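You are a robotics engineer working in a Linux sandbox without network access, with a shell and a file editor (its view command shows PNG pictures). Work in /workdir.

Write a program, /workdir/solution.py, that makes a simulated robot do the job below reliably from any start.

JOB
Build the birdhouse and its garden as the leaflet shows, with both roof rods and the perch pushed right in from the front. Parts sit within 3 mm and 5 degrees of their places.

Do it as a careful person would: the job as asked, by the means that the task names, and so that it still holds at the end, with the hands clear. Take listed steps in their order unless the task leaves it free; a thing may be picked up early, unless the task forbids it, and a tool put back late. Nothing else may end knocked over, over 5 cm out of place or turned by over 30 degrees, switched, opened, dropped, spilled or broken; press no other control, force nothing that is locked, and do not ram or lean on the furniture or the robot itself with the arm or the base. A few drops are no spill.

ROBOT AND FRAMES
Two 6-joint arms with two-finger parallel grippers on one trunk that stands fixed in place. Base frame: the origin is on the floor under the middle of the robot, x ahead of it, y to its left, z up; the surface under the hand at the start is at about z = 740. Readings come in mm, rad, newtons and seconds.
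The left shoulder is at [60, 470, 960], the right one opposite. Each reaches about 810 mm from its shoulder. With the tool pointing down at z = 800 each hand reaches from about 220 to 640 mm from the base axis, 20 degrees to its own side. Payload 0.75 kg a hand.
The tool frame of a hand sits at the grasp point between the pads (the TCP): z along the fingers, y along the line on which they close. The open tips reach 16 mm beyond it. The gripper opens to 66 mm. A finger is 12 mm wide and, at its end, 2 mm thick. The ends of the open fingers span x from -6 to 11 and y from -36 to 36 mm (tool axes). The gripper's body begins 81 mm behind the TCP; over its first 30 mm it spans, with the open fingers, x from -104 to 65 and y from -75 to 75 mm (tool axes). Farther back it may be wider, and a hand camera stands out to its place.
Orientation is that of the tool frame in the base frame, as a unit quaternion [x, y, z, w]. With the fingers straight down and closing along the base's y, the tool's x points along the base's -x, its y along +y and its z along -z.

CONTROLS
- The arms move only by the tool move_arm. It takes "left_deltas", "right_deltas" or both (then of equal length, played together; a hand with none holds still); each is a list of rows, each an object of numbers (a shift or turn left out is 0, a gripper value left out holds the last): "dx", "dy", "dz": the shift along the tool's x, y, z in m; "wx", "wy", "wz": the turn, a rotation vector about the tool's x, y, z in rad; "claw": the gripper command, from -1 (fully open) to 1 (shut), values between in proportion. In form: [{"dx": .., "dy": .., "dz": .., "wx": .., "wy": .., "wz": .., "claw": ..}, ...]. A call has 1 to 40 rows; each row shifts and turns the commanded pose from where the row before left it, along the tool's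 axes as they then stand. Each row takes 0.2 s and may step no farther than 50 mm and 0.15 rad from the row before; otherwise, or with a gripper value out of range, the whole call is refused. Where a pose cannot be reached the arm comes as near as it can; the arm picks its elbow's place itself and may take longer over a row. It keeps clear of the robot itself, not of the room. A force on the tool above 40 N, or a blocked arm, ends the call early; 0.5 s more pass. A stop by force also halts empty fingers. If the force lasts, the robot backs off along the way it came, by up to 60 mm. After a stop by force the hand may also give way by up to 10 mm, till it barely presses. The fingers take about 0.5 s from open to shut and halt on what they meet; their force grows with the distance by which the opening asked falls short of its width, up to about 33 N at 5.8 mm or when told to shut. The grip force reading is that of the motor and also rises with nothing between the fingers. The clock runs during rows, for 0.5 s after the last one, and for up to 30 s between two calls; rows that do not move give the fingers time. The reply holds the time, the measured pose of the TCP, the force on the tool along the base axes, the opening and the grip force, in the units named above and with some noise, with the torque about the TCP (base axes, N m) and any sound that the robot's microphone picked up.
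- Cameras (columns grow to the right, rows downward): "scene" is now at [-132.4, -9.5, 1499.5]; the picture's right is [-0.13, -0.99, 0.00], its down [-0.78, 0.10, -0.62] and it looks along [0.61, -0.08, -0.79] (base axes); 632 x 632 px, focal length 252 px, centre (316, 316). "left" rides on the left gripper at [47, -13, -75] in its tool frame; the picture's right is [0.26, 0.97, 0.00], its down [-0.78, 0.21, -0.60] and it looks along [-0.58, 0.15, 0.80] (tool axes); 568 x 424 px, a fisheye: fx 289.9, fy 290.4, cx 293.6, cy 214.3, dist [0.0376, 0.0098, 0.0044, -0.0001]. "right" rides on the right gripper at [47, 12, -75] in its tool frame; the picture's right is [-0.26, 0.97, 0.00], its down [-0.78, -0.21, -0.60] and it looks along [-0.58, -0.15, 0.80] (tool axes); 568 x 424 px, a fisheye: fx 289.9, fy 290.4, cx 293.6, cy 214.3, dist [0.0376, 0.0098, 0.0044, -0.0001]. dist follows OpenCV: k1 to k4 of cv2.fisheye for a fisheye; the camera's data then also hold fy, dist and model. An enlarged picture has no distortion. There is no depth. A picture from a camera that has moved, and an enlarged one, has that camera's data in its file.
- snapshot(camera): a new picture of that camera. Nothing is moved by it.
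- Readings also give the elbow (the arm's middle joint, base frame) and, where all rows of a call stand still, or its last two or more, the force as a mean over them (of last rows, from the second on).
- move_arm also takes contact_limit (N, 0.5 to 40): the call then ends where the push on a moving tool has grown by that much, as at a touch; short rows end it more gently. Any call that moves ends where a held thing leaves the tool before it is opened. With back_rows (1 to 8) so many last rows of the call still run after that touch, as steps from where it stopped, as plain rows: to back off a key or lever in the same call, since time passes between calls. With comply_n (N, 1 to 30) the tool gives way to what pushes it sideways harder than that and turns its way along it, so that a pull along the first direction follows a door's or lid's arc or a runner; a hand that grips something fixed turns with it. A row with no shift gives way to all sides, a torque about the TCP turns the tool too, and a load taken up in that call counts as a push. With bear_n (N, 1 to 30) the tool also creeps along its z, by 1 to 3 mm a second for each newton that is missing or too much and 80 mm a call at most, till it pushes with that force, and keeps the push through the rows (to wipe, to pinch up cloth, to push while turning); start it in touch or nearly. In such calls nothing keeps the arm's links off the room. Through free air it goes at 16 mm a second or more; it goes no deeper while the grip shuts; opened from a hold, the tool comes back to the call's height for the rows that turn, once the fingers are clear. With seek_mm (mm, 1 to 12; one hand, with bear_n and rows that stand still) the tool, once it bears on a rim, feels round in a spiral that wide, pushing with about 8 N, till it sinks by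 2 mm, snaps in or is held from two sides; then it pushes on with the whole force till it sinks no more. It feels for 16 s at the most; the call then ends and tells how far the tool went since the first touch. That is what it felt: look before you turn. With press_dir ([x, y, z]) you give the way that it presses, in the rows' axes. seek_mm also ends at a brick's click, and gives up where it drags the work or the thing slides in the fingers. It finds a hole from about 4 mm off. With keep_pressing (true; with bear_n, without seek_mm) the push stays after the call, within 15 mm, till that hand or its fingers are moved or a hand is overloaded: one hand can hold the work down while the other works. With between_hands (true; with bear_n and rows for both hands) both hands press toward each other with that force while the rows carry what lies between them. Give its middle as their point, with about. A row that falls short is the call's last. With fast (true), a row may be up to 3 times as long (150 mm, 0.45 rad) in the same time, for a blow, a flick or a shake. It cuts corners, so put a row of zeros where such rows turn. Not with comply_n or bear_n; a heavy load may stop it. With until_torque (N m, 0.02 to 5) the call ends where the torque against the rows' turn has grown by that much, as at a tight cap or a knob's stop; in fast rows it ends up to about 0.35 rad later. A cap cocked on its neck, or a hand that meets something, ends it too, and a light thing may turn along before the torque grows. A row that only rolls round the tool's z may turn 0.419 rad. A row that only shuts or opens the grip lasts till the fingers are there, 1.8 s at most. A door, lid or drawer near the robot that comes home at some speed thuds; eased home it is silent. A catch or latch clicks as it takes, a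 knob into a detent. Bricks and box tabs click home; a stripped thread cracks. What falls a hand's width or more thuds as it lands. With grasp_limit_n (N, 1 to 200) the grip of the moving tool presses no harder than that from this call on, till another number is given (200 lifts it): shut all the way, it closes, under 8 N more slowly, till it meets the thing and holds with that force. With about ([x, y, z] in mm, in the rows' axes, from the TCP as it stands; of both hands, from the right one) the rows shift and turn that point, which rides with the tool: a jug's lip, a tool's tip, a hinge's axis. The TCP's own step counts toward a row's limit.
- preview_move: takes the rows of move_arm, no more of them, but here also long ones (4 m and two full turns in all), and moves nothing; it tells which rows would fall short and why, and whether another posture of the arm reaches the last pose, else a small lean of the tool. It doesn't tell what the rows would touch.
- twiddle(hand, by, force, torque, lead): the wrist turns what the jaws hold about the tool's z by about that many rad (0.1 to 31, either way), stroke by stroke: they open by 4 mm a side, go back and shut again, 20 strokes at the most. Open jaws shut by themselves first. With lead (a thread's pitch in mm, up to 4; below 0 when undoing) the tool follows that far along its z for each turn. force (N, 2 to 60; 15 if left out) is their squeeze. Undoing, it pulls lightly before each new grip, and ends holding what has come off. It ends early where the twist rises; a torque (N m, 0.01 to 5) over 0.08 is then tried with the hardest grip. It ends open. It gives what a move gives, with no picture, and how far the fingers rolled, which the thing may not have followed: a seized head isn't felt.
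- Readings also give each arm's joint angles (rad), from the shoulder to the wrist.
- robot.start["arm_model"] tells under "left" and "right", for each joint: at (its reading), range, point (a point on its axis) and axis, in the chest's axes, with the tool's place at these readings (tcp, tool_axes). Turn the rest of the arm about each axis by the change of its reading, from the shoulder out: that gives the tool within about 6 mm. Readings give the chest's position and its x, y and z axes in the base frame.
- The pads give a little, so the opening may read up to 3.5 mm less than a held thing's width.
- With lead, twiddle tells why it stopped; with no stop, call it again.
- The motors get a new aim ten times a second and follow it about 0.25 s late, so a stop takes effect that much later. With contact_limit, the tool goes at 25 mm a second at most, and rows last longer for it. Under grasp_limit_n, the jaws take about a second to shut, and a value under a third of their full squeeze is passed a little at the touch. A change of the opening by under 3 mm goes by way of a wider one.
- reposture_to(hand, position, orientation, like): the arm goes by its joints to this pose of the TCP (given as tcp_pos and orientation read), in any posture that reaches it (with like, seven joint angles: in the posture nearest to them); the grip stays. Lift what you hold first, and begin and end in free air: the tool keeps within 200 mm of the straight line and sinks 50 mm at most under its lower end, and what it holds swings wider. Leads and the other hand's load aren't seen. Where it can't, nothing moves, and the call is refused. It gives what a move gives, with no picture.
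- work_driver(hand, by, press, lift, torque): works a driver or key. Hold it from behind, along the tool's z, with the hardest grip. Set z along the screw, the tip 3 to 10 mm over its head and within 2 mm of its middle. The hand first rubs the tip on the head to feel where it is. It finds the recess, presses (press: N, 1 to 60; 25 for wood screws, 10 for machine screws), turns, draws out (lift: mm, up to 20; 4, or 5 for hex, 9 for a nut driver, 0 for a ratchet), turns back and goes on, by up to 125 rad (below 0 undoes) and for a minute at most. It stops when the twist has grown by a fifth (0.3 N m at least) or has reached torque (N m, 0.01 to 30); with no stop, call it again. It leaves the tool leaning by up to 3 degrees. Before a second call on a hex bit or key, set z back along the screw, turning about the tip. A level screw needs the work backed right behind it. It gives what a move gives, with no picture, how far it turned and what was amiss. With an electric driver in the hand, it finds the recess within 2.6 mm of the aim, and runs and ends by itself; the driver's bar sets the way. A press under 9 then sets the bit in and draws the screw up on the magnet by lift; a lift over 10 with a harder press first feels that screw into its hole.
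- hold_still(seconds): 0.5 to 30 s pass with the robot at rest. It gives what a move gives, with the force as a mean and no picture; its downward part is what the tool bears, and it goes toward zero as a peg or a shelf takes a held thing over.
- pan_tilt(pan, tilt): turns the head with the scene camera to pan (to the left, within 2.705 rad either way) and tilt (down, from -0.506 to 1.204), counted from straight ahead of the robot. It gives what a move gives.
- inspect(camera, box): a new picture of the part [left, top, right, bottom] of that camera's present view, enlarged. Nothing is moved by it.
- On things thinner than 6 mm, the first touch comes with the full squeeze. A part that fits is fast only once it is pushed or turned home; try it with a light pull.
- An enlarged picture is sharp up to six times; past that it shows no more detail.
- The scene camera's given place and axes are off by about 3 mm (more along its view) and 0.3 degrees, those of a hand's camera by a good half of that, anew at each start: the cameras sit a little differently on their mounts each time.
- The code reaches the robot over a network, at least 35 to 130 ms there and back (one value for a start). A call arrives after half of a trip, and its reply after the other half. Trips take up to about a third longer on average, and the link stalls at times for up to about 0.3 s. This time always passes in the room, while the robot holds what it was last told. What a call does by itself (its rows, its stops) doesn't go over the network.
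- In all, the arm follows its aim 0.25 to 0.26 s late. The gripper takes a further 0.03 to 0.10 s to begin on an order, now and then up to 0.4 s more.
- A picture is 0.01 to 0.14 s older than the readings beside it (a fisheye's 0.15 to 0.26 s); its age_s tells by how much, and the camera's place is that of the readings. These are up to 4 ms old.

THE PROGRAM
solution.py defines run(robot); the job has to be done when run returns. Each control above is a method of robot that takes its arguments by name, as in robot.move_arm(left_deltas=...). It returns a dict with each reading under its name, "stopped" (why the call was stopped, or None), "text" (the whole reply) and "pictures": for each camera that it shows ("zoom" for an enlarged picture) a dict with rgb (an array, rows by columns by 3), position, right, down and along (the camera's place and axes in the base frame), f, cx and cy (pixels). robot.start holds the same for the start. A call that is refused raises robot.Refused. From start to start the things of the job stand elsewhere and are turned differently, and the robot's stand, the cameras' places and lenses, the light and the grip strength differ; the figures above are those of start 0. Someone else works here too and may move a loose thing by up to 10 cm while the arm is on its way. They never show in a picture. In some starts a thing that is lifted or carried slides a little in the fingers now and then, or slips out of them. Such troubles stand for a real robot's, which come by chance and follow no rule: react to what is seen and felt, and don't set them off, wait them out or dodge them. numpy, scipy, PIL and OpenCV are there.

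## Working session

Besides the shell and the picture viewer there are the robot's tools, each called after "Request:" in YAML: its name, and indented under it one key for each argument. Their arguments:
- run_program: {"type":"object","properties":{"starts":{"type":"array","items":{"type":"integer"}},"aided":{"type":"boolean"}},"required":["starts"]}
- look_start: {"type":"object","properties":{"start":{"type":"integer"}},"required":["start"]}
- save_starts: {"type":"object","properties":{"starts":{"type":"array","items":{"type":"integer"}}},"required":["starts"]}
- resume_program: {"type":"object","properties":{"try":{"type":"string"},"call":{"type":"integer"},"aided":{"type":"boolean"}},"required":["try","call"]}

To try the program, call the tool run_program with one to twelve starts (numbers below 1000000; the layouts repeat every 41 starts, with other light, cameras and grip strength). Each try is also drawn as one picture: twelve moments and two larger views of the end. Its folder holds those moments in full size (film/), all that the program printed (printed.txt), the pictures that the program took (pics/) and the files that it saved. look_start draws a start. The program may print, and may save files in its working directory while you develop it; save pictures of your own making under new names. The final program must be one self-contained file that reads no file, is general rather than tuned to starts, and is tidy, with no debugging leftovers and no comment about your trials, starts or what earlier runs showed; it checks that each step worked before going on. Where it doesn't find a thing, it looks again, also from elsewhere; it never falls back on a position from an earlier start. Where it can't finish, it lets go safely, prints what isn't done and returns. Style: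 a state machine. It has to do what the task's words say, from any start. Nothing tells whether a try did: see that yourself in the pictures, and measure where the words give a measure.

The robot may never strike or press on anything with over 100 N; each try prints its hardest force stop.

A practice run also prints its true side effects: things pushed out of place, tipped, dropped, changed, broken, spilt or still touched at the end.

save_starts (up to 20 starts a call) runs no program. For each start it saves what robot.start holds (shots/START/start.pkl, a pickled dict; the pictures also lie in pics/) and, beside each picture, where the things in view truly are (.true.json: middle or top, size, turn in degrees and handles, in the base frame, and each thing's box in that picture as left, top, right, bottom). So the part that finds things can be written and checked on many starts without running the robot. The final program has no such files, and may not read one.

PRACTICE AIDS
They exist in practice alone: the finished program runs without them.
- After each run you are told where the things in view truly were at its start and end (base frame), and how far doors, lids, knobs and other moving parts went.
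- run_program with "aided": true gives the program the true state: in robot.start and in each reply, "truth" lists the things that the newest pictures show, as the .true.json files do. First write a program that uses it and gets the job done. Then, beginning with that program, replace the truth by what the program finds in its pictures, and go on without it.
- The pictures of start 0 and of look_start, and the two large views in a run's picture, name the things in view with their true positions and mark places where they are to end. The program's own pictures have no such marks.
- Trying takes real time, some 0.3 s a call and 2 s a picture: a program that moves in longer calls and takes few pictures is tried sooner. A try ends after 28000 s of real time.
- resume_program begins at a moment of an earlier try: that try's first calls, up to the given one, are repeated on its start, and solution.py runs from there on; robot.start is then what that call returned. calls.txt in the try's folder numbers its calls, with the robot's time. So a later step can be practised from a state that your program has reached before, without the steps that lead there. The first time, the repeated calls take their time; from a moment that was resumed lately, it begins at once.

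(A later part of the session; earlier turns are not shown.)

```bash
cd /workdir && cat src/e_arm.py
```

```text
# ---------------------------------------------------------------- the arms

UPPER_ARM, FOREARM, HAND = np.array([59.55, 0, 300]), 300.0, 199.7
JOINT_LOW = np.array([-2.2, -1.75, 0.36, -2.98, -1.77, -2.98])
JOINT_HIGH = np.array([2.2, 1.17, 2.85, 2.98, 1.95, 2.98])
SAG = np.array([0, 2.8, 2.3, 11, 6, 45]) / 1000
FRICTION = np.array([2.3, 5.5, 5.5, 2.2, 2.8, 2.0]) / 1000
LOAD_FRICTION = np.array([0, 1.15, 0, 0, 0, 0]) / 1000
WIDEST = 66.0
# The spread of the joints' zeros, of their bending under load, and of the shoulder's and the camera's places.
TUNING_SPREAD = np.r_[[2.5 * DEG] * 6, 0.002, 0.002, 0.01, 0.01, [4] * 3, [0.25 * DEG] * 3, [1.8] * 3, [0.17 * DEG] * 3]
MODEL_DOUBT = doubt(0.8, 0.25)

SHAPES.update({
    "platform": Shape([block((110, 190), (-600, 600), (785, 818), ROBOT)], 20),
    "upper arm": Shape([block((-25, 25), (-52, 52), (0, 325), ROBOT), block((0, 85), (-52, 52), (275, 325), ROBOT)], 20),
    "forearm": Shape([block((-25, 25), (-52, 52), (-25, 90), ROBOT), block((-25, 25), (-32, 32), (90, 215), ROBOT)], 10),
    "wrist": Shape([block((-22, 22), (-32, 32), (-90, 18), ROBOT)], 10),
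    "palm": Shape([block((-36, 36), (-36, 36), (-212, -100), ROBOT), block((-30, 32), (-76, 76), (-102, -78), ROBOT),
                   block((30, 66), (-32, 32), (-112, -72), ROBOT), block((-106, -30), (-26, 26), (-155, -84), ROBOT)], 6),
    "finger": Shape([
        Solid(rectangle(2.5, 4.8, 19, 9.6), 0, 16.3, ROBOT, top=rectangle(4.4, 1.1, 11, 2.2)),
        Solid(rectangle(1.5, 11.5, 44, 20), -30, 0, ROBOT, top=rectangle(2.5, 4.8, 19, 9.6)),
        Solid(rectangle(1, 14, 58, 24), -47, -30, ROBOT, top=rectangle(1.5, 11.5, 44, 20)),
        Solid(rectangle(1, 14, 58, 24), -72, -47, ROBOT)], 3),
})


class Setback(Exception):
    """A step did not work out."""


def link_frames(joints):
    """Frames of the upper arm, forearm, wrist and tool, from the shoulder."""
    q = np.moveaxis(joints, -1, 0)
    upper = turn(Z, q[0]) @ turn(Y, q[1])
    fore = upper @ pose(UPPER_ARM) @ turn(Y, q[2])
    wrist = fore @ shift(z=FOREARM) @ turn(Z, q[3])
    return upper, fore, wrist, wrist @ turn(Y, q[4]) @ turn(Z, q[5]) @ shift(z=HAND)


def joint_loads(joints):
    """The torque of the arm's weight on each joint, in N m."""
    upper, fore, wrist, tool = (frame[..., :3, :3] for frame in link_frames(joints))
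    hand = 0.755 * tool @ Z
    lower = hand + 3.4 * fore @ Z
    whole = lower + 5.9 * upper @ unit(UPPER_ARM)
    pairs = [(0 * whole, whole), (upper @ Y, whole), (fore @ Y, lower), (fore @ Z, hand), (wrist @ Y, hand),
             (tool @ Z, -0.1 * tool @ X)]
    return np.stack([axis[..., 1] * lever[..., 0] - axis[..., 0] * lever[..., 1] for axis, lever in pairs], -1)


def joints_for(tool, flip):
    """Joint angles for tool poses seen from the shoulder; flip is the sign of the wrist's bend."""
    wrist = place_of(tool, -HAND * Z)
    length, kink = norm(UPPER_ARM), np.arctan2(UPPER_ARM[0], UPPER_ARM[2])
    bend = np.arccos(np.clip(((wrist ** 2).sum(-1) - length ** 2 - FOREARM ** 2) / (2 * length * FOREARM), -1, 1))
    lean = (np.arctan2(norm(wrist[..., :2]), wrist[..., 2])
            - np.arctan2(FOREARM * np.sin(bend), length + FOREARM * np.cos(bend)))
    waist = np.arctan2(wrist[..., 1], wrist[..., 0])
    rest = turn(Y, -lean - bend) @ turn(Z, -waist) @ tool
    return np.stack([waist, lean - kink, bend + kink, np.arctan2(flip * rest[..., 1, 2], flip * rest[..., 0, 2]),
                     flip * np.arccos(np.clip(rest[..., 2, 2], -1, 1)),
                     np.arctan2(flip * rest[..., 2, 1], -flip * rest[..., 2, 0])], -1)


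def within_limits(joints):
    return ((joints > JOINT_LOW) & (joints < JOINT_HIGH)).all(-1)


class Arm:
    """One arm: where its hand truly is, as learnt from its camera, and how to get it somewhere."""

    def __init__(self, robot, side):
        self.robot, self.side = robot, side
        self.sign = 1 if side == "left" else -1
        self.shoulder = shift(60, 470 * self.sign, 960)
        self.joint_signs = np.array([-self.sign, 1, 1, -self.sign, 1, -self.sign])
        self.tuning, self.tuning_root = np.zeros(len(TUNING_SPREAD)), np.diag(TUNING_SPREAD)
        self.sightings, self.leftovers = [], np.zeros((0, 6))
        self.hand = Body(side + " hand", SHAPES["palm"])
        self.limbs = [Body(name, SHAPES[name]) for name in ("upper arm", "forearm", "wrist")] + [self.hand]
        self.fingers = [Body("finger", SHAPES["finger"], self.hand) for _ in range(2)]
        self.held = self.other = None
        self.read(robot.start)
        picture = robot.start["pictures"][side]
        self.mount = inverse(self.reading) @ picture_pose(picture)
        self.camera = Camera(side, picture, self.hand, self.mount)
        self.command = self.joints - SAG * joint_loads(self.joints)
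        self.ways = np.ones(6)

    def read(self, reply):
        side = self.side
        self.reading = pose(reply[side + "_tcp_pos"], Rotation.from_quat(reply[side + "_orientation"]).as_matrix())
        self.gap = reply[side + "_finger_gap"]
        self.force = np.array(reply.get(side + "_mean force", reply[side + "_wrist_force"]))  #DBG
        self.refine(np.delete(reply[side + "_joint angles"], 2) * self.joint_signs)

    def refine(self, joints):
        """Sharpens the coarse joint readings by the reading of the tool's pose."""
        weights = np.r_[[5.0] * 3, [800] * 3]
        trials = joints + np.vstack([np.zeros(6), np.eye(6)]) * 5e-4
        errors = step_of(inverse(self.reading) @ self.shoulder @ link_frames(trials)[3]) * weights
        slopes = (errors[1:] - errors[0]).T
        self.joints = joints - 5e-4 * np.linalg.solve(slopes.T @ slopes + np.eye(6), slopes.T @ errors[0])
        self.place_links()

    def place_links(self):
        for limb, frame in zip(self.limbs, self.frames(self.joints)):
            limb.local = frame
        self.hand.local = self.hand.local @ self.trim(self.joints)
        for finger, frame in zip(self.fingers, finger_frames(self.gap)):
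            finger.local = frame

    @property
    def flip(self):
        return 1 if self.joints[4] >= 0 else -1

    def bending(self, joints, tuning):
        """What the true joint angles have over their readings."""
        bend = np.zeros(tuning.shape[:-1] + (6,))
        bend[..., 1:5] = tuning[..., 6:10]
        return tuning[..., :6] + bend * joint_loads(joints)

    def frames(self, joints, tuning=None):
        tuning = self.tuning if tuning is None else tuning
        shoulder = self.shoulder @ nudge(tuning[..., 10:16])
        return [shoulder @ frame for frame in link_frames(joints + self.bending(joints, tuning))]

    def trim(self, joints):
        """What the tuned model left unexplained in nearby postures."""
        postures = np.array([sighting[0] for sighting in self.sightings]).reshape(-1, 6)
        weights = (norm(joints[..., None, :] - postures) / 0.4 + 1e-3) ** -4
        return nudge(weights @ self.leftovers / (weights.sum(-1, keepdims=True) + 1))

    def tool(self, joints):
        return self.frames(joints)[3] @ self.trim(joints)

    def solve(self, poses, flip, rounds=2):
        """The joint readings at which the hand truly has these poses."""
        poses = inverse(self.shoulder @ nudge(self.tuning[10:16])) @ poses
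        joints = joints_for(poses, flip) - self.tuning[:6]
        for _ in range(rounds):
            joints = joints_for(poses @ inverse(self.trim(joints)), flip) - self.bending(joints, self.tuning)
        return joints

    def camera_errors(self, joints, seen):
        """How far the model's camera lies from where it was seen, and the slopes of that by the tuning."""
        trials = (self.tuning + np.vstack([0 * TUNING_SPREAD, np.diag(TUNING_SPREAD)]) / 100)[:, None]
        errors = step_of(self.camera.local @ inverse(seen) @ self.frames(joints, trials)[3] @ self.mount
                         @ nudge(trials[..., 16:]) @ inverse(self.camera.local))
        return errors[0], np.moveaxis(errors[1:] - errors[0], 0, -1) * 100 / TUNING_SPREAD

    def hand_doubt(self):
        root = self.camera_errors(self.joints[None], self.camera.pose)[1][0] @ self.tuning_root
        return root @ root.T + 2 * MODEL_DOUBT

    def learn(self):
        """Retunes the model after the hand's pose has been fitted to pictures."""
        self.sightings = [sighting for sighting in self.sightings if norm(sighting[0] - self.joints) > 0.2]
        self.sightings.append((self.joints, self.camera.pose,
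                               np.linalg.cholesky(np.linalg.inv(4 * self.hand.covariance + MODEL_DOUBT)).T))
        note("row", "sightings", (self.side, self.joints, self.camera.pose, self.hand.covariance, self.mount))  #DBG
        joints, seen, weights = (np.array(column) for column in zip(*self.sightings))
        for _ in range(3):
            errors, slopes = self.camera_errors(joints, seen)
            errors, slopes = weights @ errors[..., None], weights @ slopes
            trust = (1 + (errors ** 2).sum(1, keepdims=True) / 15) ** -0.5 if len(joints) > 4 else 1
            errors, slopes = (errors * trust).ravel(), (slopes * trust).reshape(-1, len(self.tuning))
            covariance = np.linalg.inv(slopes.T @ slopes + np.diag(TUNING_SPREAD ** -2))
            self.tuning = self.tuning - covariance @ (slopes.T @ errors + self.tuning / TUNING_SPREAD ** 2)
        self.tuning_root = np.linalg.cholesky((covariance + covariance.T) / 2)
        mount = self.mount @ nudge(self.tuning[16:])
        if self.held is not None:
            self.held.local = mount @ inverse(self.camera.local) @ self.held.local
        self.camera.local = mount
        self.leftovers = step_of(inverse(self.frames(joints)[3]) @ seen @ inverse(mount))
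        log("  learn", self.side, len(joints), "left over", self.leftovers[-1, :3], self.leftovers[-1, 3:] / DEG)  #DBG
        self.place_links()

    def play(self, steps, **options):
        """Sends rows of steps, each maybe with a gripper command, and reads both arms."""
        keys = ("dx", "dy", "dz", "wx", "wy", "wz", "claw")
        rows = [dict(zip(keys, map(float, (*step[:3] / 1000, *step[3:])))) for step in steps]
        reply = self.robot.move_arm(**{self.side + "_deltas": rows}, **options)
        note("clock", reply["clock"])  #DBG
        self.read(reply)
        self.other.read(reply)
        note("reply", reply)  #DBG
        if reply["stopped"]:
            self.command = self.joints - SAG * joint_loads(self.joints)
            raise Setback(f"the {self.side} arm was stopped: {reply['stopped']}")

    def grip(self, gap, **options):
        self.play([np.r_[np.zeros(6), 1 - 2 * min(gap, WIDEST) / WIDEST]] * 2, **options)

    def follow(self, path, free=True):
        """Goes through rows of joint readings, leading each joint by its sag and friction.

        The lead against friction is taken back at the end, so that the arm rests without creeping.
        What a move through free air misses its goal by is allowed for in the next ones.
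        """
        for rows in np.array_split(path, len(path) // 34 + 1):
            loads = joint_loads(rows)
            ways = np.clip(np.diff(rows, axis=0, prepend=self.joints[None]) / 3e-4, -1, 1)
            commands = rows - SAG * loads + ways * (FRICTION + LOAD_FRICTION * np.abs(loads))
            commands = np.vstack([self.command, commands, commands[-1], rows[-1] - SAG * loads[-1]])
            tools = link_frames(commands)[3]
            self.command, self.ways = commands[-1], np.where(ways[-1] < 0, -1, 1)
            started = self.joints  #DBG
            self.play([*step_of(inverse(tools[:-1]) @ tools[1:]), np.zeros(6)])
            note("row", "moves", (self.side, started, rows, ways[-1], self.joints, free, self.force))  #DBG
            if np.abs(self.joints - rows[-1]).max() > 0.6:
                self.reposture(rows[-1])
            elif free:
                self.command = self.command + 0.8 * (self.joints - rows[-1])

    def reposture(self, joints):
        """Has the robot take up a posture that it did not keep to while following the tool's poses."""
        command = joints - SAG * joint_loads(joints)
        goal = self.shoulder @ link_frames(command)[3]
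        log("  REPOSTURE", self.joints, joints)  #DBG
        try:
            self.read(self.robot.reposture_to(
                hand=self.side, position=goal[:3, 3].tolist(), like=np.insert(command * self.joint_signs, 2, 0).tolist(),
                orientation=Rotation.from_matrix(goal[:3, :3]).as_quat().tolist()))
            self.command = command
        except self.robot.Refused as refusal:
            self.command = self.joints - SAG * joint_loads(self.joints)
            raise Setback(f"the {self.side} arm cannot change its posture: {refusal}") from refusal

    def paced(self, corners, speed):
        """Rows along joint-space corners that start and end gently; speed is in mm a row."""
        corners = np.vstack([self.joints, corners])
        dense = np.vstack([corners[:1]] + [np.linspace(a, b, 13)[1:] for a, b in zip(corners, corners[1:])])
        tools = link_frames(dense)[3]
        steps = step_of(inverse(tools[:-1]) @ tools[1:])
        effort = np.maximum.reduce([norm(steps[:, :3]), 290 * norm(steps[:, 3:]), 200 * np.abs(np.diff(dense, axis=0)).max(1)])
        progress = np.r_[0, np.cumsum(effort + 1e-9)]
        count = int(progress[-1] / speed) + (3 if progress[-1] > speed else 1)
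        strides = np.minimum(np.minimum(np.arange(count) + 1, count - np.arange(count)), 3)
        marks = np.cumsum(strides) / strides.sum() * progress[-1]
        return np.stack([np.interp(marks, progress, column) for column in dense.T], 1)

    def track(self, poses):
        """Joint readings along poses that go on from the present posture."""
        both = np.stack([self.solve(poses, 1), self.solve(poses, -1)], 1)
        path = [self.joints]
        for pair in both:
            path.append(pair[np.argmin(norm(pair - path[-1]))])
        path = np.array(path)
        if np.abs(np.diff(path, axis=0)).max() > 0.7 or ((path < JOINT_LOW - 0.05) | (path > JOINT_HIGH + 0.05))[1:].any():
            raise Setback(f"the {self.side} hand cannot get there in a straight line")
        return path[1:]

    def glide(self, *goals, speed=16, free=True):
        """Takes the hand in straight lines through true poses."""
        poses = np.concatenate([between(a, b, 8, 0.04) for a, b in zip((self.hand.pose, *goals), goals)])
        self.follow(self.paced(self.track(poses), speed), free)

    def arrive(self, goal, run_up=1.0, free=True):
        """A short move whose joints all end in the directions of the move before, which makes it repeat well."""
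        joints = self.track(goal[None])[0]
        start = joints - self.ways * np.maximum(self.ways * (joints - self.joints), run_up * np.array([3, 4, 4, 7, 7, 7]) / 1000)
        self.follow(np.array([start, (start + joints) / 2, joints]), free)

    def settle(self, goal, points, tolerance, tries=5):
        """Arrives again and again till these points of the tool's frame are within the tolerance."""
        for _ in range(tries):
            error = norm(carry(goal, points) - carry(self.hand.pose, points)).max()
            log("  settle", (carry(self.hand.pose, points) - carry(goal, points)).mean(0), error)  #DBG
            if error < tolerance:
                return
            self.arrive(goal)


def finger_frames(gap):
    return [turn(Z, angle) @ shift(y=gap / 2) for angle in (0, np.pi)]
```

```bash
cd /workdir && cat src/f_plan.py
```

```text
# ---------------------------------------------------------------- planning

PAD = np.array([4.0, 0, 10])
PROBES = {}


def probes(shape):
    """Points that stand for a shape's surface in tests of clearance."""
    if shape not in PROBES:
        PROBES[shape] = np.vstack([shape.outline_points(np.clip(shape.radius / 11, 4, 20)), shape.skin()[0][::2]])
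    return PROBES[shape]


def clearance(shape, frames, obstacles, table=True):
    """For each pose of a shape, its distance from the obstacles and the table; 25 mm at most."""
    result = np.full(len(frames), 25.0)
    middles = place_of(frames, shape.middle)
    low = middles[:, 2] < TABLE_Z + shape.radius + 25
    if table and low.any():
        result[low] = np.minimum(carry(frames[low], probes(shape))[..., 2].min(1) - TABLE_Z, 25)
    for body in obstacles:
        back = inverse(body.pose)
        beyond = np.abs(carry(back, middles) - body.shape.middle) - (body.shape.high - body.shape.low) / 2
        near = norm(np.maximum(beyond, 0)) < shape.radius + 20
        if near.any():
            result[near] = np.minimum(result[near], body.shape.distance(carry(back @ frames[near], probes(shape))).min(1))
    return result


def room(world, arm, joints, gap, touched=(), load=None):
    """The room to spare around an arm in each posture. The fingers may meet the touched things.

    The load is a thing in the hand with its pose there.
    """
    things = [thing for thing in world.known() if thing is not arm.held and (load is None or thing is not load[0])]
    things += [link for link in world.links if link not in arm.limbs + arm.fingers]
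    _, fore, wrist, tool = arm.frames(joints)
    tool = tool @ arm.trim(joints)
    spare = [clearance(SHAPES["forearm"], fore, things) - 10, clearance(SHAPES["wrist"], wrist, things) - 8,
             clearance(SHAPES["palm"], tool, things) - 4]
    things = [thing for thing in things if thing not in touched]
    spare += [clearance(SHAPES["finger"], tool @ frame, things) for frame in finger_frames(gap)]
    if load is not None:
        spare.append(clearance(load[0].shape, tool @ load[1], things))
    return np.min(spare, 0)


def strain(joints):
    """How awkward sequences of postures (.. x n x 6) are for fine work; infinite where they can't be held."""
    margin = np.minimum(joints - JOINT_LOW, JOINT_HIGH - joints)
    bend = np.abs(joints[..., 4])
    cost = (6 * np.maximum(0.25 - margin, 0).sum(-1) + 2 * np.maximum(1.0 - joints[..., 2], 0)
            + 8 * np.maximum(0.55 - bend, 0))
    broken = np.abs(np.diff(joints, axis=-2)).max((-1, -2), initial=0) > 1.2
    return np.where((margin < 0).any((-1, -2)) | (bend < 0.2).any(-1) | broken, np.inf, cost.max(-1))


def easiest(arm, poses):
    """For sequences of tool poses (m x n), the joints and strain with the better bend of the wrist."""
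    joints = np.stack([arm.solve(poses, flip, 0) for flip in (1, -1)])
    costs = strain(joints) + np.array([[0], [0.7]])
    better = np.argmin(costs, 0), np.arange(len(poses))
    return joints[better], costs[better]


def route(world, arm, goal, gap, margin=18):
    """Corners in joint space that take an arm and its load to the goal posture clear of everything."""
    load = None if arm.held is None else (arm.held, arm.held.local)

    def raised(joints, height):
        frame = link_frames(joints)[3]
        wrist = place_of(frame, -HAND * Z)
        lifted = wrist + height * Z
        lifted[:2] *= min(1, np.sqrt(max(max(norm(wrist), 560) ** 2 - lifted[2] ** 2, 1)) / norm(lifted[:2]))
        result = joints_for(pose(lifted - wrist) @ frame, np.sign(joints[4]))
        if np.abs(result - joints)[3:].max() > 1 or not within_limits(result):
            result[3:] = joints[3:]
        return np.clip(result, JOINT_LOW, JOINT_HIGH) if height else joints

    ends = np.array([arm.joints, goal])
    spare_at_ends, places = room(world, arm, ends, gap, load=load), link_frames(ends)[3][:, :3, 3]
    options = []
    for first, second in ((0, 0), (40, 40), (90, 40), (40, 90), (110, 110), (170, 110), (110, 170), (190, 190), (270, 270)):
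        corners = np.array([arm.joints, raised(arm.joints, first / 2), raised(arm.joints, first),
                            raised(goal, second), raised(goal, second / 2), goal])
        path = np.vstack([np.linspace(a, b, int(np.abs((b - a) * (40, 40, 40, 16, 20, 10)).max()) + 2)[1:]
                          for a, b in zip(corners, corners[1:])])
        away = norm(link_frames(path)[3][:, None, :3, 3] - places)
        wanted = np.minimum((spare_at_ends - 1.5 + 0.1 * np.maximum(away - 30, 0)).min(1), min(margin, 14))
        shortfall = (wanted - room(world, arm, path, gap, load=load)).max()
        if shortfall <= 0:
            return corners[1:]
        options.append((shortfall, corners[1:]))
    shortfall, corners = min(options, key=lambda option: option[0])
    log("  route short by", shortfall, spare_at_ends)  #DBG
    if shortfall > 9:
        raise Setback(f"the {arm.side} arm has no clear way")
    return corners


def board_grips(spots):
    """Tool poses on a board and their costs, from rows of (x, z, least tilt, most tilt, best tilt, cost)."""
    poses, costs = [], []
    for x, z, least, most, best, cost in spots:
        for side, tilt, roll in itertools.product((1, -1), np.arange(least, most + 1, 7.5), (0, np.pi)):
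            poses.append(shift(side * x, 0, z) @ turn(Y, np.pi + side * tilt * DEG) @ turn(Z, roll) @ pose(-PAD))
            costs.append(cost + ((tilt - best) / 45) ** 2)
    return np.array(poses), np.array(costs)


def round_grips(spots, frame, sink):
    """The same around a turned part, from rows of (place on its axis, least, most and best tilt, cost).

    The fingertips reach no more than `sink` beyond the axis.
    """
    poses, costs = [], []
    for z, least, most, best, cost in spots:
        for around, tilt, roll in itertools.product(np.arange(24) * 15 * DEG, range(least, most + 1, 15), (0, np.pi)):
            beyond = 6 * np.sin(tilt * DEG) + 5 * abs(np.cos(tilt * DEG))
            poses.append(frame @ turn(Z, around) @ shift(min(sink - beyond, 0), 0, z) @ turn(Y, tilt * DEG)
                         @ turn(Z, roll) @ pose(-PAD))
            costs.append(cost + ((tilt - best) / 45) ** 2)
    return np.array(poses), np.array(costs)


HALF_TURN = turn(Z, np.array([0, np.pi]))
GABLE_GRIPS = board_grips([(0, 114, 0, 60, 0, 0), (36, 92, -30, 75, 20, 3)])
TULIP_GRIPS = round_grips([(37, 105, 180, 150, 0)], np.eye(4), 8)
# For each shape: its grips, its width at them, the fingers' opening for it, and the turns that leave it the same.
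HANDLING = {
    SHAPES["plain gable"]: (GABLE_GRIPS, 6, 22, HALF_TURN),
    SHAPES["entrance gable"]: (GABLE_GRIPS, 6, 26, HALF_TURN[:1]),
    SHAPES["wall"]: (board_grips([(0, 81, 0, 60, 0, 0), (12, 82, -45, 45, 0, 0.3), (22, 83, -45, 45, 0, 0.8)]), 6, 22, HALF_TURN),
    SHAPES["ridge"]: (board_grips([(0, 29, 0, 60, 0, 0), (13, 36, -60, 60, 0, 0.7)]), 6, 22, HALF_TURN),
    SHAPES["roof"]: (board_grips([(59, z, 45, 90, 70, abs(z) / 60) for z in (0, 12, 24, 34)]), 6, 22,
                     np.concatenate([HALF_TURN, HALF_TURN @ turn(X, np.pi)])),
    SHAPES["rod"]: (round_grips([(-9, 15, 90, 45, 0)], LYING, 6), 14, 28, turn(Y, np.arange(24) * 15 * DEG)),
    SHAPES["perch"]: (round_grips([(-33, 15, 75, 35, 0.3), (-19, 15, 90, 35, 0)], LYING, 3.5), 13, 24,
                      turn(Y, np.arange(24) * 15 * DEG)),
    SHAPES["fence"]: (board_grips([(0, 23, 0, 60, 0, 0), (8, 24, -60, 60, 0, 0.3), (23, 24, -45, 45, 0, 1.2)]), 6, 22, HALF_TURN),
    SHAPES["pink tulip"]: (TULIP_GRIPS, 22, 40, turn(Z, np.arange(24) * 15 * DEG)),
    SHAPES["yellow tulip"]: (TULIP_GRIPS, 22, 40, turn(Z, np.arange(24) * 15 * DEG)),
}


class Seat:
    """A part's place on a base, the way out of it, and how far along that way the part first meets it."""

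    def __init__(self, part, local, out, depth, base="floor"):
        self.part, self.local, self.out, self.depth, self.base = part, local, np.asarray(out, float), depth, base

    def stages(self):
        """The motions, in the base's frame, from the seat to the stages of the way in."""
        return pose(np.outer([self.depth + 25, self.depth, 0], self.out))


class WallSeat(Seat):
    """A wall only just fits between the gables: it comes down askew inside the house and is then squared."""

    def __init__(self, part, side):
        super().__init__(part, shift(52 * side, HOUSE_Y) @ turn(Z, np.pi / 2), Z, 8.5)
        self.side = side

    def stages(self):
        askew = shift(x=-22 * self.side) @ about(self.local[:3, 3], turn(Z, 25 * DEG))
        return np.array([shift(z=125) @ askew, shift(z=60) @ askew, shift(z=14) @ askew, shift(-22 * self.side, 0, 14),
                         shift(z=self.depth), np.eye(4)])


def roof_seat(part, side):
    frame = shift(y=HOUSE_Y) @ slope(side)
    return Seat(part, frame @ pose(3 * Z, np.c_[Y, Z, X]), frame[:3, 2], 20)


def rod_seat(part, side):
    return Seat(part, shift(y=HOUSE_Y - 65) @ slope(side) @ shift(z=EYE_HEIGHT), -Y, 128)


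# The leaflet's steps in their order.
SEATS = [Seat("plain gable", shift(y=BACK_Y), Z, 8.5), Seat("entrance gable", shift(y=FRONT_Y), Z, 8.5),
         WallSeat("first wall", 1), WallSeat("second wall", -1),
         Seat("ridge", shift(0, HOUSE_Y, 107.7) @ turn(Z, np.pi / 2), Z, 27),
         roof_seat("first roof panel", -1), roof_seat("second roof panel", 1),
         rod_seat("first rod", -1), rod_seat("second rod", 1),
         Seat("perch", shift(0, FRONT_Y - 9, 44), -Y, 16),
         Seat("first fence", shift(48, -93), Z, 8.5), Seat("second fence", shift(-48, -93), Z, 8.5),
         Seat("pink tulip", shift(-60, -58), Z, 8), Seat("yellow tulip", shift(60, -58), Z, 8)]
STANDOFF, LIFT = 50.0, 28.0


def pick_poses(tools):
    """The tool's stages around grips: standing off, half way, gripping and lifted."""
    return np.stack([tools @ shift(z=-STANDOFF), tools @ shift(z=-STANDOFF / 2), tools, shift(z=LIFT) @ tools], -3)


def place_poses(world, seat, holds):
    """The tool's stages on the way into a seat and back from it, for tool poses in the seat's frame."""
    poses = world[seat.base].pose @ seat.stages() @ seat.local @ holds[:, None]
    return np.concatenate([poses, poses[:, -1:] @ shift(z=-30)], 1)


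def tightness(spare):
    return np.inf if spare < 0.3 else 2 * max(1 - spare / 6, 0)


def place_tightness(world, arm, seat, joints):
    part = world[seat.part]
    return tightness(room(world, arm, joints, HANDLING[part.shape][1] + 4, [part]).min())


def plan_transfer(world, arms, seat, avoid=()):
    """The cheapest (cost, arm, grip, flip) that both picks a part where it is and brings it into its seat."""
    part = world[seat.part]
    (grips, grip_costs), width, opening, twins = HANDLING[part.shape]
    holds = (twins @ grips[:, None]).reshape(-1, 4, 4)
    _, first, hold_index = np.unique(np.round(holds, 2) + 0.0, axis=0, return_index=True, return_inverse=True)
    holds, hold_index = holds[first], hold_index.reshape(len(grips), len(twins))
    best = (np.inf, None, None, None)
    for arm in arms:
        picks, places = pick_poses(part.pose @ grips), place_poses(world, seat, holds)
        (pick_joints, pick_costs), (place_joints, place_costs) = easiest(arm, picks), easiest(arm, places)
        pick_costs = pick_costs + grip_costs
        for side, grip in avoid:
            pick_costs += (side == arm.side) * 2 * np.exp(-norm(step_of(inverse(grip) @ grips)[:, 3:]) / 0.3)
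        picks_checked, places_checked = set(), set()
        for _ in range(700):
            totals = pick_costs[:, None] + place_costs[hold_index]
            pick, twin = np.unravel_index(np.argmin(totals), totals.shape)
            place = hold_index[pick, twin]
            if totals[pick, twin] >= best[0]:
                break
            if pick not in picks_checked:
                picks_checked.add(pick)
                joints = arm.solve(picks[pick], np.sign(pick_joints[pick, 0, 4]), 1)
                pick_costs[pick] += tightness(room(world, arm, joints, opening, [part]).min())
            elif place not in places_checked:
                places_checked.add(place)
                joints = arm.solve(places[place], np.sign(place_joints[place, 0, 4]), 1)
                place_costs[place] += place_tightness(world, arm, seat, joints)
            else:
                best = (totals[pick, twin], arm, grips[pick], np.sign(pick_joints[pick, 0, 4]))
                note("plan", seat.part, arm.side, pick_costs[pick], place_costs[place], picks[pick, 2], places[place, -2], pick_joints[pick, 2], place_joints[place, -2], len(picks_checked), len(places_checked))  #DBG
    return best


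def plan_placing(world, arm, seat):
    """For the part as it is held, the best turn that leaves it the same and the wrist's bend to go with it."""
    twins = HANDLING[arm.held.shape][3]
    poses = place_poses(world, seat, twins @ inverse(arm.held.local))
    joints, costs = easiest(arm, poses)
    flips = np.sign(joints[:, 0, 4])
    for twin in np.nonzero(np.isfinite(costs))[0]:
        spare = room(world, arm, arm.solve(poses[twin], flips[twin]), arm.gap + 3).min()
        costs[twin] += tightness(spare + 2)
    if not np.isfinite(costs.min()):
        raise Setback(f"the {seat.part} cannot go in as it is held")
    return twins[np.argmin(costs)], flips[np.argmin(costs)]


def vantage(world, arm, target, distance, azimuth, elevation, roll=0.0, spare=14):
    """The posture that has a hand's camera look at a point from about this far and this direction."""
    changes = np.array(list(itertools.product(np.arange(-3, 4) * 0.3, np.arange(-2, 4) * 0.2, np.arange(-3, 4) * 0.4, (0, 0.25, 0.6))))
    around, up = azimuth + changes[:, 0], np.clip(elevation + changes[:, 1], 0.15, 1.5)
    out = np.c_[np.cos(around) * np.cos(up), np.sin(around) * np.cos(up), np.sin(up)]
    eyes = pose(target + out * distance * (1 + changes[:, 3:]), axes(-out, -Z)) @ turn(Z, roll + changes[:, 2])
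    tools = eyes @ inverse(pose(arm.camera.local[:3, 3], axes((-0.3, 0.08 * arm.sign, 0.95), X)))
    joints = arm.solve(tools, 1, 1)
    costs = strain(joints[:, None]) + (changes ** 2 * (2, 4, 1, 4)).sum(1)
    for index in np.array_split(np.argsort(costs)[:min(np.isfinite(costs).sum(), 200)], 10):
        clear = room(world, arm, joints[index], WIDEST) >= spare if len(index) else np.zeros(0, bool)
        if clear.any():
            return joints[index[np.argmax(clear)]]
    raise Setback(f"the {arm.side} hand cannot get a view")
```

```bash
cd /workdir && cat src/g_eyes.py src/h_hands.py exp/e1.py tools/dbg.py
```

```text
# ---------------------------------------------------------------- looking

BASES = ["floor", *STOCK]


def outline(*bodies):
    return np.vstack([carry(body.pose, body.shape.corners) for body in bodies])


def agreement(things):
    """The share of these things' edges that the last fit found."""
    return sum(thing.seen * thing.match for thing in things) / (sum(thing.seen for thing in things) + 3)


class Eyes:
    """Keeps the world's model in step with what the three cameras show."""

    def __init__(self, robot, world, arms):
        self.robot, self.world, self.arms = robot, world, arms
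        picture = robot.start["pictures"]["scene"]
        self.scene = Camera("scene", picture, None, picture_pose(picture))

    def view(self, camera, points, margin=12):
        reply = self.robot.inspect(camera=camera.name, box=camera.box(points, margin))
        return View(reply["pictures"]["zoom"], camera)

    def overview(self):
        return self.view(self.scene, [(x, y, TABLE_Z) for x in (230, 800) for y in (-470, 560)])

    def play_of(self, thing):
        """How far a thing may have moved since it was last seen."""
        if thing.name in BASES:
            return flat_doubt(2, 1)
        if thing.parent is None:
            return doubt((3, 3, 1), 5, thing.shape.middle)
        if thing.parent.name in BASES:
            return doubt(1, (2.5, 1, 0.7))
        to_thing = adjoint(inverse(thing.local))
        return to_thing @ doubt((2, 1, 2), (1.5, 4, 1.5), PAD) @ to_thing.T

    def look(self, parts, points, arms=(), margin=12):
        """Fits the parts, the bases and the arms' hands to new pictures of these points.

        Tells whether the parts, and the bases that show well, are about where they were thought to be.
        """
        world = self.world
        views = [self.view(self.scene, points, margin + 25)] + [self.view(arm.camera, points, margin) for arm in arms]
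        bases = [world[name] for name in BASES if world[name].known]
        things = bases + [part for part in parts if part not in bases]
        doubts = {base: self.play_of(base) for base in bases}
        doubts.update({arm.hand: arm.hand_doubt() for arm in arms})
        doubts.update({thing: self.play_of(thing) for thing in things})
        before = {body: body.local for body in doubts}
        for widen in (1, 3, 7):
            fit(world, views, things, {body: covariance * widen ** 2 for body, covariance in doubts.items()})
            if all(thing.match > 0.5 or thing.seen < (60 if thing in bases else 12) for thing in things):
                for arm in arms:
                    arm.learn()
                return True
            for body, local in before.items():
                body.local = local
        return False

    def stances(self, body):
        """The poses, but for place and heading, in which a thing may rest on its own."""
        shape = body.shape
        if body.name in BASES + ["leaflet"]:
            return shift(z=[TABLE_Z - max(shape.low[2], -FLOOR_THICKNESS) * (body.name == "floor")])
        if "tulip" in body.name:
            turns = [np.eye(4), np.eye(4), turn(X, 84 * DEG)]
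        elif shape in (SHAPES["rod"], SHAPES["perch"]):
            turns = [np.eye(4)]
        else:
            turns = [turn(X, np.pi / 2), turn(X, -np.pi / 2)]
        return np.array([shift(z=TABLE_Z + level - carry(frame, shape.edge_points)[:, 2].min()) @ frame
                         for frame in turns for level in (0, 0, 10, 18)])

    def plausible(self, body, poses):
        """Which poses have the thing on the table in front of the leaflet, and not up in the air."""
        world = self.world
        middles = place_of(poses, body.shape.middle)
        if body.name == "leaflet":
            return (np.abs(heading(poses)) < 0.3) & (poses[:, 0, 3] > 560) & (poses[:, 0, 3] < 800)
        lowest = carry(poses, body.shape.outline_points(10))[..., 2].min(1)
        borne = lowest < TABLE_Z + 4
        for base in (world[name] for name in BASES if world[name].known and world[name] is not body):
            borne |= np.abs(base.shape.distance(carry(inverse(base.pose), np.c_[middles[:, :2], lowest]))) < 9
        return borne & (middles[:, :2] > WORK_LOW).all(1) & (middles[:, :2] < (world.far_edge, WORK_HIGH[1])).all(1)

    def find(self, body, view):
        """Seeks a thing anywhere in a view by its colours, then tries the best places by its edges in close-ups."""
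        world, before = self.world, (body.parent, body.local)
        body.parent, body.local = None, np.eye(4)
        things, fixed = world.group(body), body.name in BASES + ["leaflet"]
        search = Search(world, view, body, things)
        guesses = search.guesses(self.stances(body), 20000 if body.name == "leaflet" else 4000)
        guesses = guesses[self.plausible(body, guesses)][:2500]
        leads = search.best(guesses, flat_doubt(body.shape.radius / 10, 10), 6) if len(guesses) else []
        log("find", body.name, [(int(a), round(float(c), 2), f[:3, 3].round().tolist(), int(heading(f) / DEG)) for a, c, f in leads])  #DBG
        frames = [frame for gain, share, frame in leads if gain > 0.6 * leads[0][0] and share > 0.25]
        if frames and body.name == "floor":
            frames.insert(1, frames[0] @ turn(Z, np.pi))
        nominal = {thing: thing.local for thing in things}
        best, close_up, aim = (0.55, None), None, np.zeros(3)
        for frame in frames:
            for thing, local in {**nominal, body: frame}.items():
                thing.local = local
            if norm(body.middle - aim) > 30:
                if best[1] is not None:
                    continue
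                close_up, aim = self.view(view.camera, outline(*things), 25), body.middle
            doubts = {thing: self.play_of(thing) for thing in things}
            doubts[body] = flat_doubt(body.shape.radius / 25, 3) if fixed else doubt((4, 4, 1), 8, body.shape.middle)
            fit(world, [close_up], things, doubts)
            if agreement(things) > best[0]:
                best = (agreement(things), close_up, {thing: thing.local for thing in things})
        for thing, local in (nominal if best[1] is None else best[2]).items():
            thing.local = local
        if best[1] is None:
            body.parent, body.local = before
        else:  #DBG
            log("found", body.name, body.middle, heading(body.pose) / DEG, best[0])  #DBG
        return best[1]

    def survey(self):
        """Finds the table's edges, the floor and the holders, and levels the scene camera on them."""
        world, view = self.world, self.overview()
        if self.find(world["leaflet"], view):
            world.far_edge = world["leaflet"].pose[0, 3] + 30
        close_ups = [self.find(world[name], view) for name in BASES]
        if not all(close_ups):
            raise Setback("the floor or a holder is not to be seen")
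        things = [thing for thing in world.known() if thing.name != "leaflet"]
        to_camera = adjoint(inverse(self.scene.pose) @ pose(world["floor"].middle))
        doubts = {self.scene: to_camera @ doubt((0, 0, 4), (0.3, 0.3, 0)) @ to_camera.T}
        fit(world, close_ups, things, {**doubts, **{thing: self.play_of(thing) for thing in things}})
        strips = np.array([[(x, y, TABLE_Z) for y in range(-300, 400, 20)] for x in range(200, 420, 4)])
        cloth = view.likeness(view.pixels(carry(inverse(self.scene.pose), strips)), CLOTH).mean(1) > 0.35
        world.near_edge = strips[np.argmax(cloth), 0, 0]
        log("table", world.near_edge, world.far_edge)  #DBG
        for thing in world.things.values():
            if not thing.known and thing.name != "leaflet":
                self.find(thing, view)
# ---------------------------------------------------------------- handling

class Bench:
    """The two arms and their eyes: the skills that the job is made of."""

    def __init__(self, robot):
        self.world = World()
        self.arms = left, right = Arm(robot, "left"), Arm(robot, "right")
        left.other, right.other = right, left
        self.world.links = [Body("platform", SHAPES["platform"], None, np.eye(4)),
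                            *left.limbs, *left.fingers, *right.limbs, *right.fingers]
        self.eyes = Eyes(robot, self.world, self.arms)
        self.floor = self.world["floor"]

    def travel(self, arm, joints, speed=36):
        if np.abs(joints - arm.joints).max() > 0.02:
            arm.follow(arm.paced(route(self.world, arm, joints, arm.gap), speed))

    def stand_aside(self, arm):
        """Draws an arm in and swings it out of the scene camera's view of the table."""
        self.travel(arm, np.array([0.45 * arm.sign, -0.45, 1.95, 0, 1.45, 0]))

    def watch(self, arm):
        """Sets an idle arm aside with its camera on the house."""
        self.travel(arm, vantage(self.world, arm, place_of(self.floor.pose, (0, 10, 60)), 400, 1.8 * arm.sign, 0.5))

    def calibrate(self, arm):
        """Looks at the things on an arm's side in several postures, from high up at first."""
        names = ("wall holder", "floor", "garden holder") if arm.sign > 0 else ("roof holder", "floor", "rod rest")
        for name, distance, elevation, roll in ((1, 400, 1.0, 0), (0, 380, 1.1, 0.8), (2, 290, 1.4, -1.5), (1, 280, 1.1, 2.2)):
            things = self.world.group(self.world[names[name]])
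            target = outline(*things).mean(0)
            toward = arm.shoulder[:3, 3] - target
            self.travel(arm, vantage(self.world, arm, target, distance, np.arctan2(toward[1], toward[0]), elevation, roll))
            self.eyes.look(things, outline(*things), [arm], 40)

    def take(self, arm, part, grip, flip):
        """Looks at a part from close by, grips it and lifts it clear."""
        _, width, opening, _ = HANDLING[part.shape]
        self.travel(arm, arm.solve(part.pose @ grip @ shift(z=-STANDOFF), flip))
        if not self.eyes.look([part], outline(*part.chain()), [arm]):
            raise Setback(f"the {part.name} is not where it was")
        tool = part.pose @ grip
        arm.grip(opening)
        arm.glide(tool @ shift(z=-22))
        arm.glide(tool)
        arm.settle(tool, [PAD], 0.9, 3)
        arm.grip(0)
        log("gripped", part.name, arm.gap)  #DBG
        if not width - 4 < arm.gap < width + 2:
            raise Setback(f"the fingers missed the {part.name}")
        part.attach(arm.hand)
        arm.held = part
        arm.glide(shift(z=14) @ arm.hand.pose, speed=6, free=False)
        arm.glide(shift(z=LIFT - 14) @ arm.hand.pose)

    def let_go(self, arm, base):
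        """Opens the fingers a little and draws them back."""
        part, arm.held = arm.held, None
        part.attach(base)
        arm.grip(arm.gap + 7)
        arm.glide(arm.hand.pose @ shift(z=-30), free=False)
from sol import *
import dbg,traceback
def err(seat,W,twin):
    d=step_of(inverse(W['floor'].pose@seat.local@twin)@W[seat.part].pose);return d[:3],d[3:]/DEG
def insert(B,arm,seat,others):
    W=B.world;part=W[seat.part];twin,flip=plan_placing(W,arm,seat)
    def at(d): return B.floor.pose@pose(seat.out*d)@seat.local@twin@inverse(part.local)
    B.travel(arm,arm.solve(at(seat.depth+25),flip))
    def look():
        l=part.local;ok=B.eyes.look([part]+others,np.vstack([outline(part),carry(B.floor.pose@seat.local,part.shape.corners)]),[arm,arm.other],20)
        d=step_of(part.local@inverse(l));log('look',ok,'in hand',d[:3],d[3:]/DEG,'err',*err(seat,W,twin))
    look()
    for k in range(4):
        arm.glide(at(seat.depth+4));look()
        tip=[place_of(part.local,(0,0,-8))]
        arm.settle(at(seat.depth+2.5),tip,0.6,4)
        arm.arrive(at(seat.depth-4),free=False);log('peck',*err(seat,W,twin),arm.force)
        if err(seat,W,twin)[0][2]<seat.depth-2: break
    for d in (0,-3,-8):
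        arm.glide(at(d),speed=3,free=False);log('push',d,*err(seat,W,twin),arm.force)
    look()
    B.let_go(arm,B.floor);arm.grip(66);look()
def run(robot):
    B=Bench(robot);W=B.world;L,R=B.arms
    for a in B.arms: B.stand_aside(a)
    B.eyes.survey()
    for a in (R,L):
        B.calibrate(a);B.watch(a)
    done=[]
    for seat in SEATS[:2]:
        c,arm,grip,flip=plan_transfer(W,[L],seat)
        if arm is None: continue
        B.take(arm,W[seat.part],grip,flip);insert(B,arm,seat,done);done.append(W[seat.part])
import os,pickle,time,numpy as np,cv2,io
S=dict(n=0,dir='dbg',dump=True,echo=False,t0=time.time(),last=None,draw=True,clock=0.0)
np.set_printoptions(precision=2,suppress=True,linewidth=200)
def fmt(a):
    if isinstance(a,(float,np.floating)): return '%.2f'%a
    return str(a)
def log(*a):
    s='[%4.0f %4.0f] '%(time.time()-S['t0'],S['clock'])+' '.join(fmt(x) for x in a)
    if S['echo']: print(s)
    else:
        with open('log.txt','a') as f: f.write(s+'\n')
class P(pickle.Pickler):
    def persistent_id(s,o):
        import sol
        if isinstance(o,sol.Shape):
            for k,v in sol.SHAPES.items():
                if v is o: return k
    def reducer_override(s,o):
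        import sol
        if isinstance(o,sol.View):
            return mkview,(cv2.imencode('.jpg',o.raw,[cv2.IMWRITE_JPEG_QUALITY,97,cv2.IMWRITE_JPEG_SAMPLING_FACTOR,cv2.IMWRITE_JPEG_SAMPLING_FACTOR_444])[1],o.focal,o.centre,o.camera)
        if isinstance(o,sol.Camera): o.lens={k:v for k,v in o.lens.items() if k!='rgb'}
        return NotImplemented
def mkview(j,f,c,cam):
    import sol
    return sol.View(dict(rgb=cv2.imdecode(j,1),f=f,cx=c[0]+.5,cy=c[1]+.5),cam)
class U(pickle.Unpickler):
    def persistent_load(s,k):
        import sol
        return sol.SHAPES[k]
def load(f): return U(open(f,'rb')).load()
def save(f,o):
    with open(f,'wb') as h: P(h).dump(o)
def overlay(views,edges,support):
    ims=[];k=0
    for v,e in zip(views,edges):
        im=v.raw.copy()
        for p,n,s in zip(e.pixels,e.normals,support[k:k+len(e.pixels)]):
            t=n[::-1]*(1,-1)*1.2
            cv2.line(im,tuple(np.round((p-t)*16).astype(int)),tuple(np.round((p+t)*16).astype(int)),(0,0,255) if s>0.25 else (255,0,255) if s>0.08 else (255,0,0),1,cv2.LINE_AA,4)
        k+=len(e.pixels); ims.append(cv2.resize(im,(568,568),interpolation=cv2.INTER_AREA) if im.shape[:2]!=(568,568) else im)
    return np.hstack(ims)
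def note(what,*a):
    import sol
    os.makedirs(S['dir'],exist_ok=True)
    if what=='fit':
        S['n']+=1;S['t']=time.process_time();S['before']={b:b.local for b in a[3]}
        if S['dump']: save('%s/%03d.pkl'%(S['dir'],S['n']),a)
    elif what=='fitted':
        world,views,things,doubts,edges,support,state,blocks=a
        mv=[]
        for b,bl in zip(doubts,blocks):
            d=sol.step_of(sol.inverse(S['before'][b])@b.local)
            if sol.norm(state[bl])>1.5 or sol.norm(d[:3])>1: mv.append('%s %.1fmm %.1fd (%.1fs)'%(b.name,sol.norm(d[:3]),sol.norm(d[3:])/sol.DEG,sol.norm(state[bl])))
        log('  fit %d %.1fs'%(S['n'],time.process_time()-S['t']),' '.join('%s %d/%d%%'%(t.name,t.seen,t.match*100) for t in things if t.seen>0),'| moved',', '.join(mv))
        if S['draw']:
            im=overlay(views,edges,support);cv2.putText(im,str(S['n']),(4,16),0,0.6,(255,255,0),2);S['last']=im
            if S['dump']: cv2.imwrite('%s/%03d.jpg'%(S['dir'],S['n']),im[...,::-1],[cv2.IMWRITE_JPEG_QUALITY,90])
    elif what=='save': save('%s/%s.pkl'%(S['dir'],a[0]),a[1])
    elif what=='row':
        with open('%s/%s.rows'%(S['dir'],a[0]),'ab') as f: pickle.dump(a[1],f)
    elif what=='clock': S['clock']=a[0]
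def rows(f):
    out=[]
    with open(f,'rb') as h:
        while True:
            try: out.append(pickle.load(h))
            except EOFError: return out
def wire(W,v,scale=1.0):
    import sol
    n=(v.size*scale).astype(int)
    u=np.stack(np.meshgrid(np.arange(n[0]),np.arange(n[1])),-1).reshape(-1,2)
    d,k=W.cast(v.camera.pose[:3,3],v.rays((u+1.0)/scale-.5));k=k.reshape(n[::-1]);d=np.minimum(d.reshape(n[::-1]),3000)
    im=cv2.resize(v.raw,tuple(n),interpolation=cv2.INTER_CUBIC)
    e=(k!=np.roll(k,1,0))|(k!=np.roll(k,1,1))|(cv2.Laplacian(d,-1)>d/v.focal/scale*0.7)
    im[e]=(im[e]*0.4+np.array((0,0,150))).astype(np.uint8);return im
_note=note
def note(what,*a):
    if what=='reply':
        for l in a[0]['text'].split('\n'):
            if l.strip() and not l.startswith(('left_','right_','clock','chest','head pan','left joints','right joints')): log('  SAYS',l[:300])
    else: _note(what,*a)
_note2=note
def note(what,*a):
    if what=='plan':
        S['plan']='%s %s pick %.1f place %.1f zpick %s xz %.1f zplace %s xz %.1f q %s %s checks %d %d'%(a[0],a[1],a[2],a[3],a[4][:3,2],a[4][2,0],a[5][:3,2],a[5][2,0],a[6],a[7],a[8],a[9])
        if not S['echo']: log('  plan',S['plan'])
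    else: _note2(what,*a)
```

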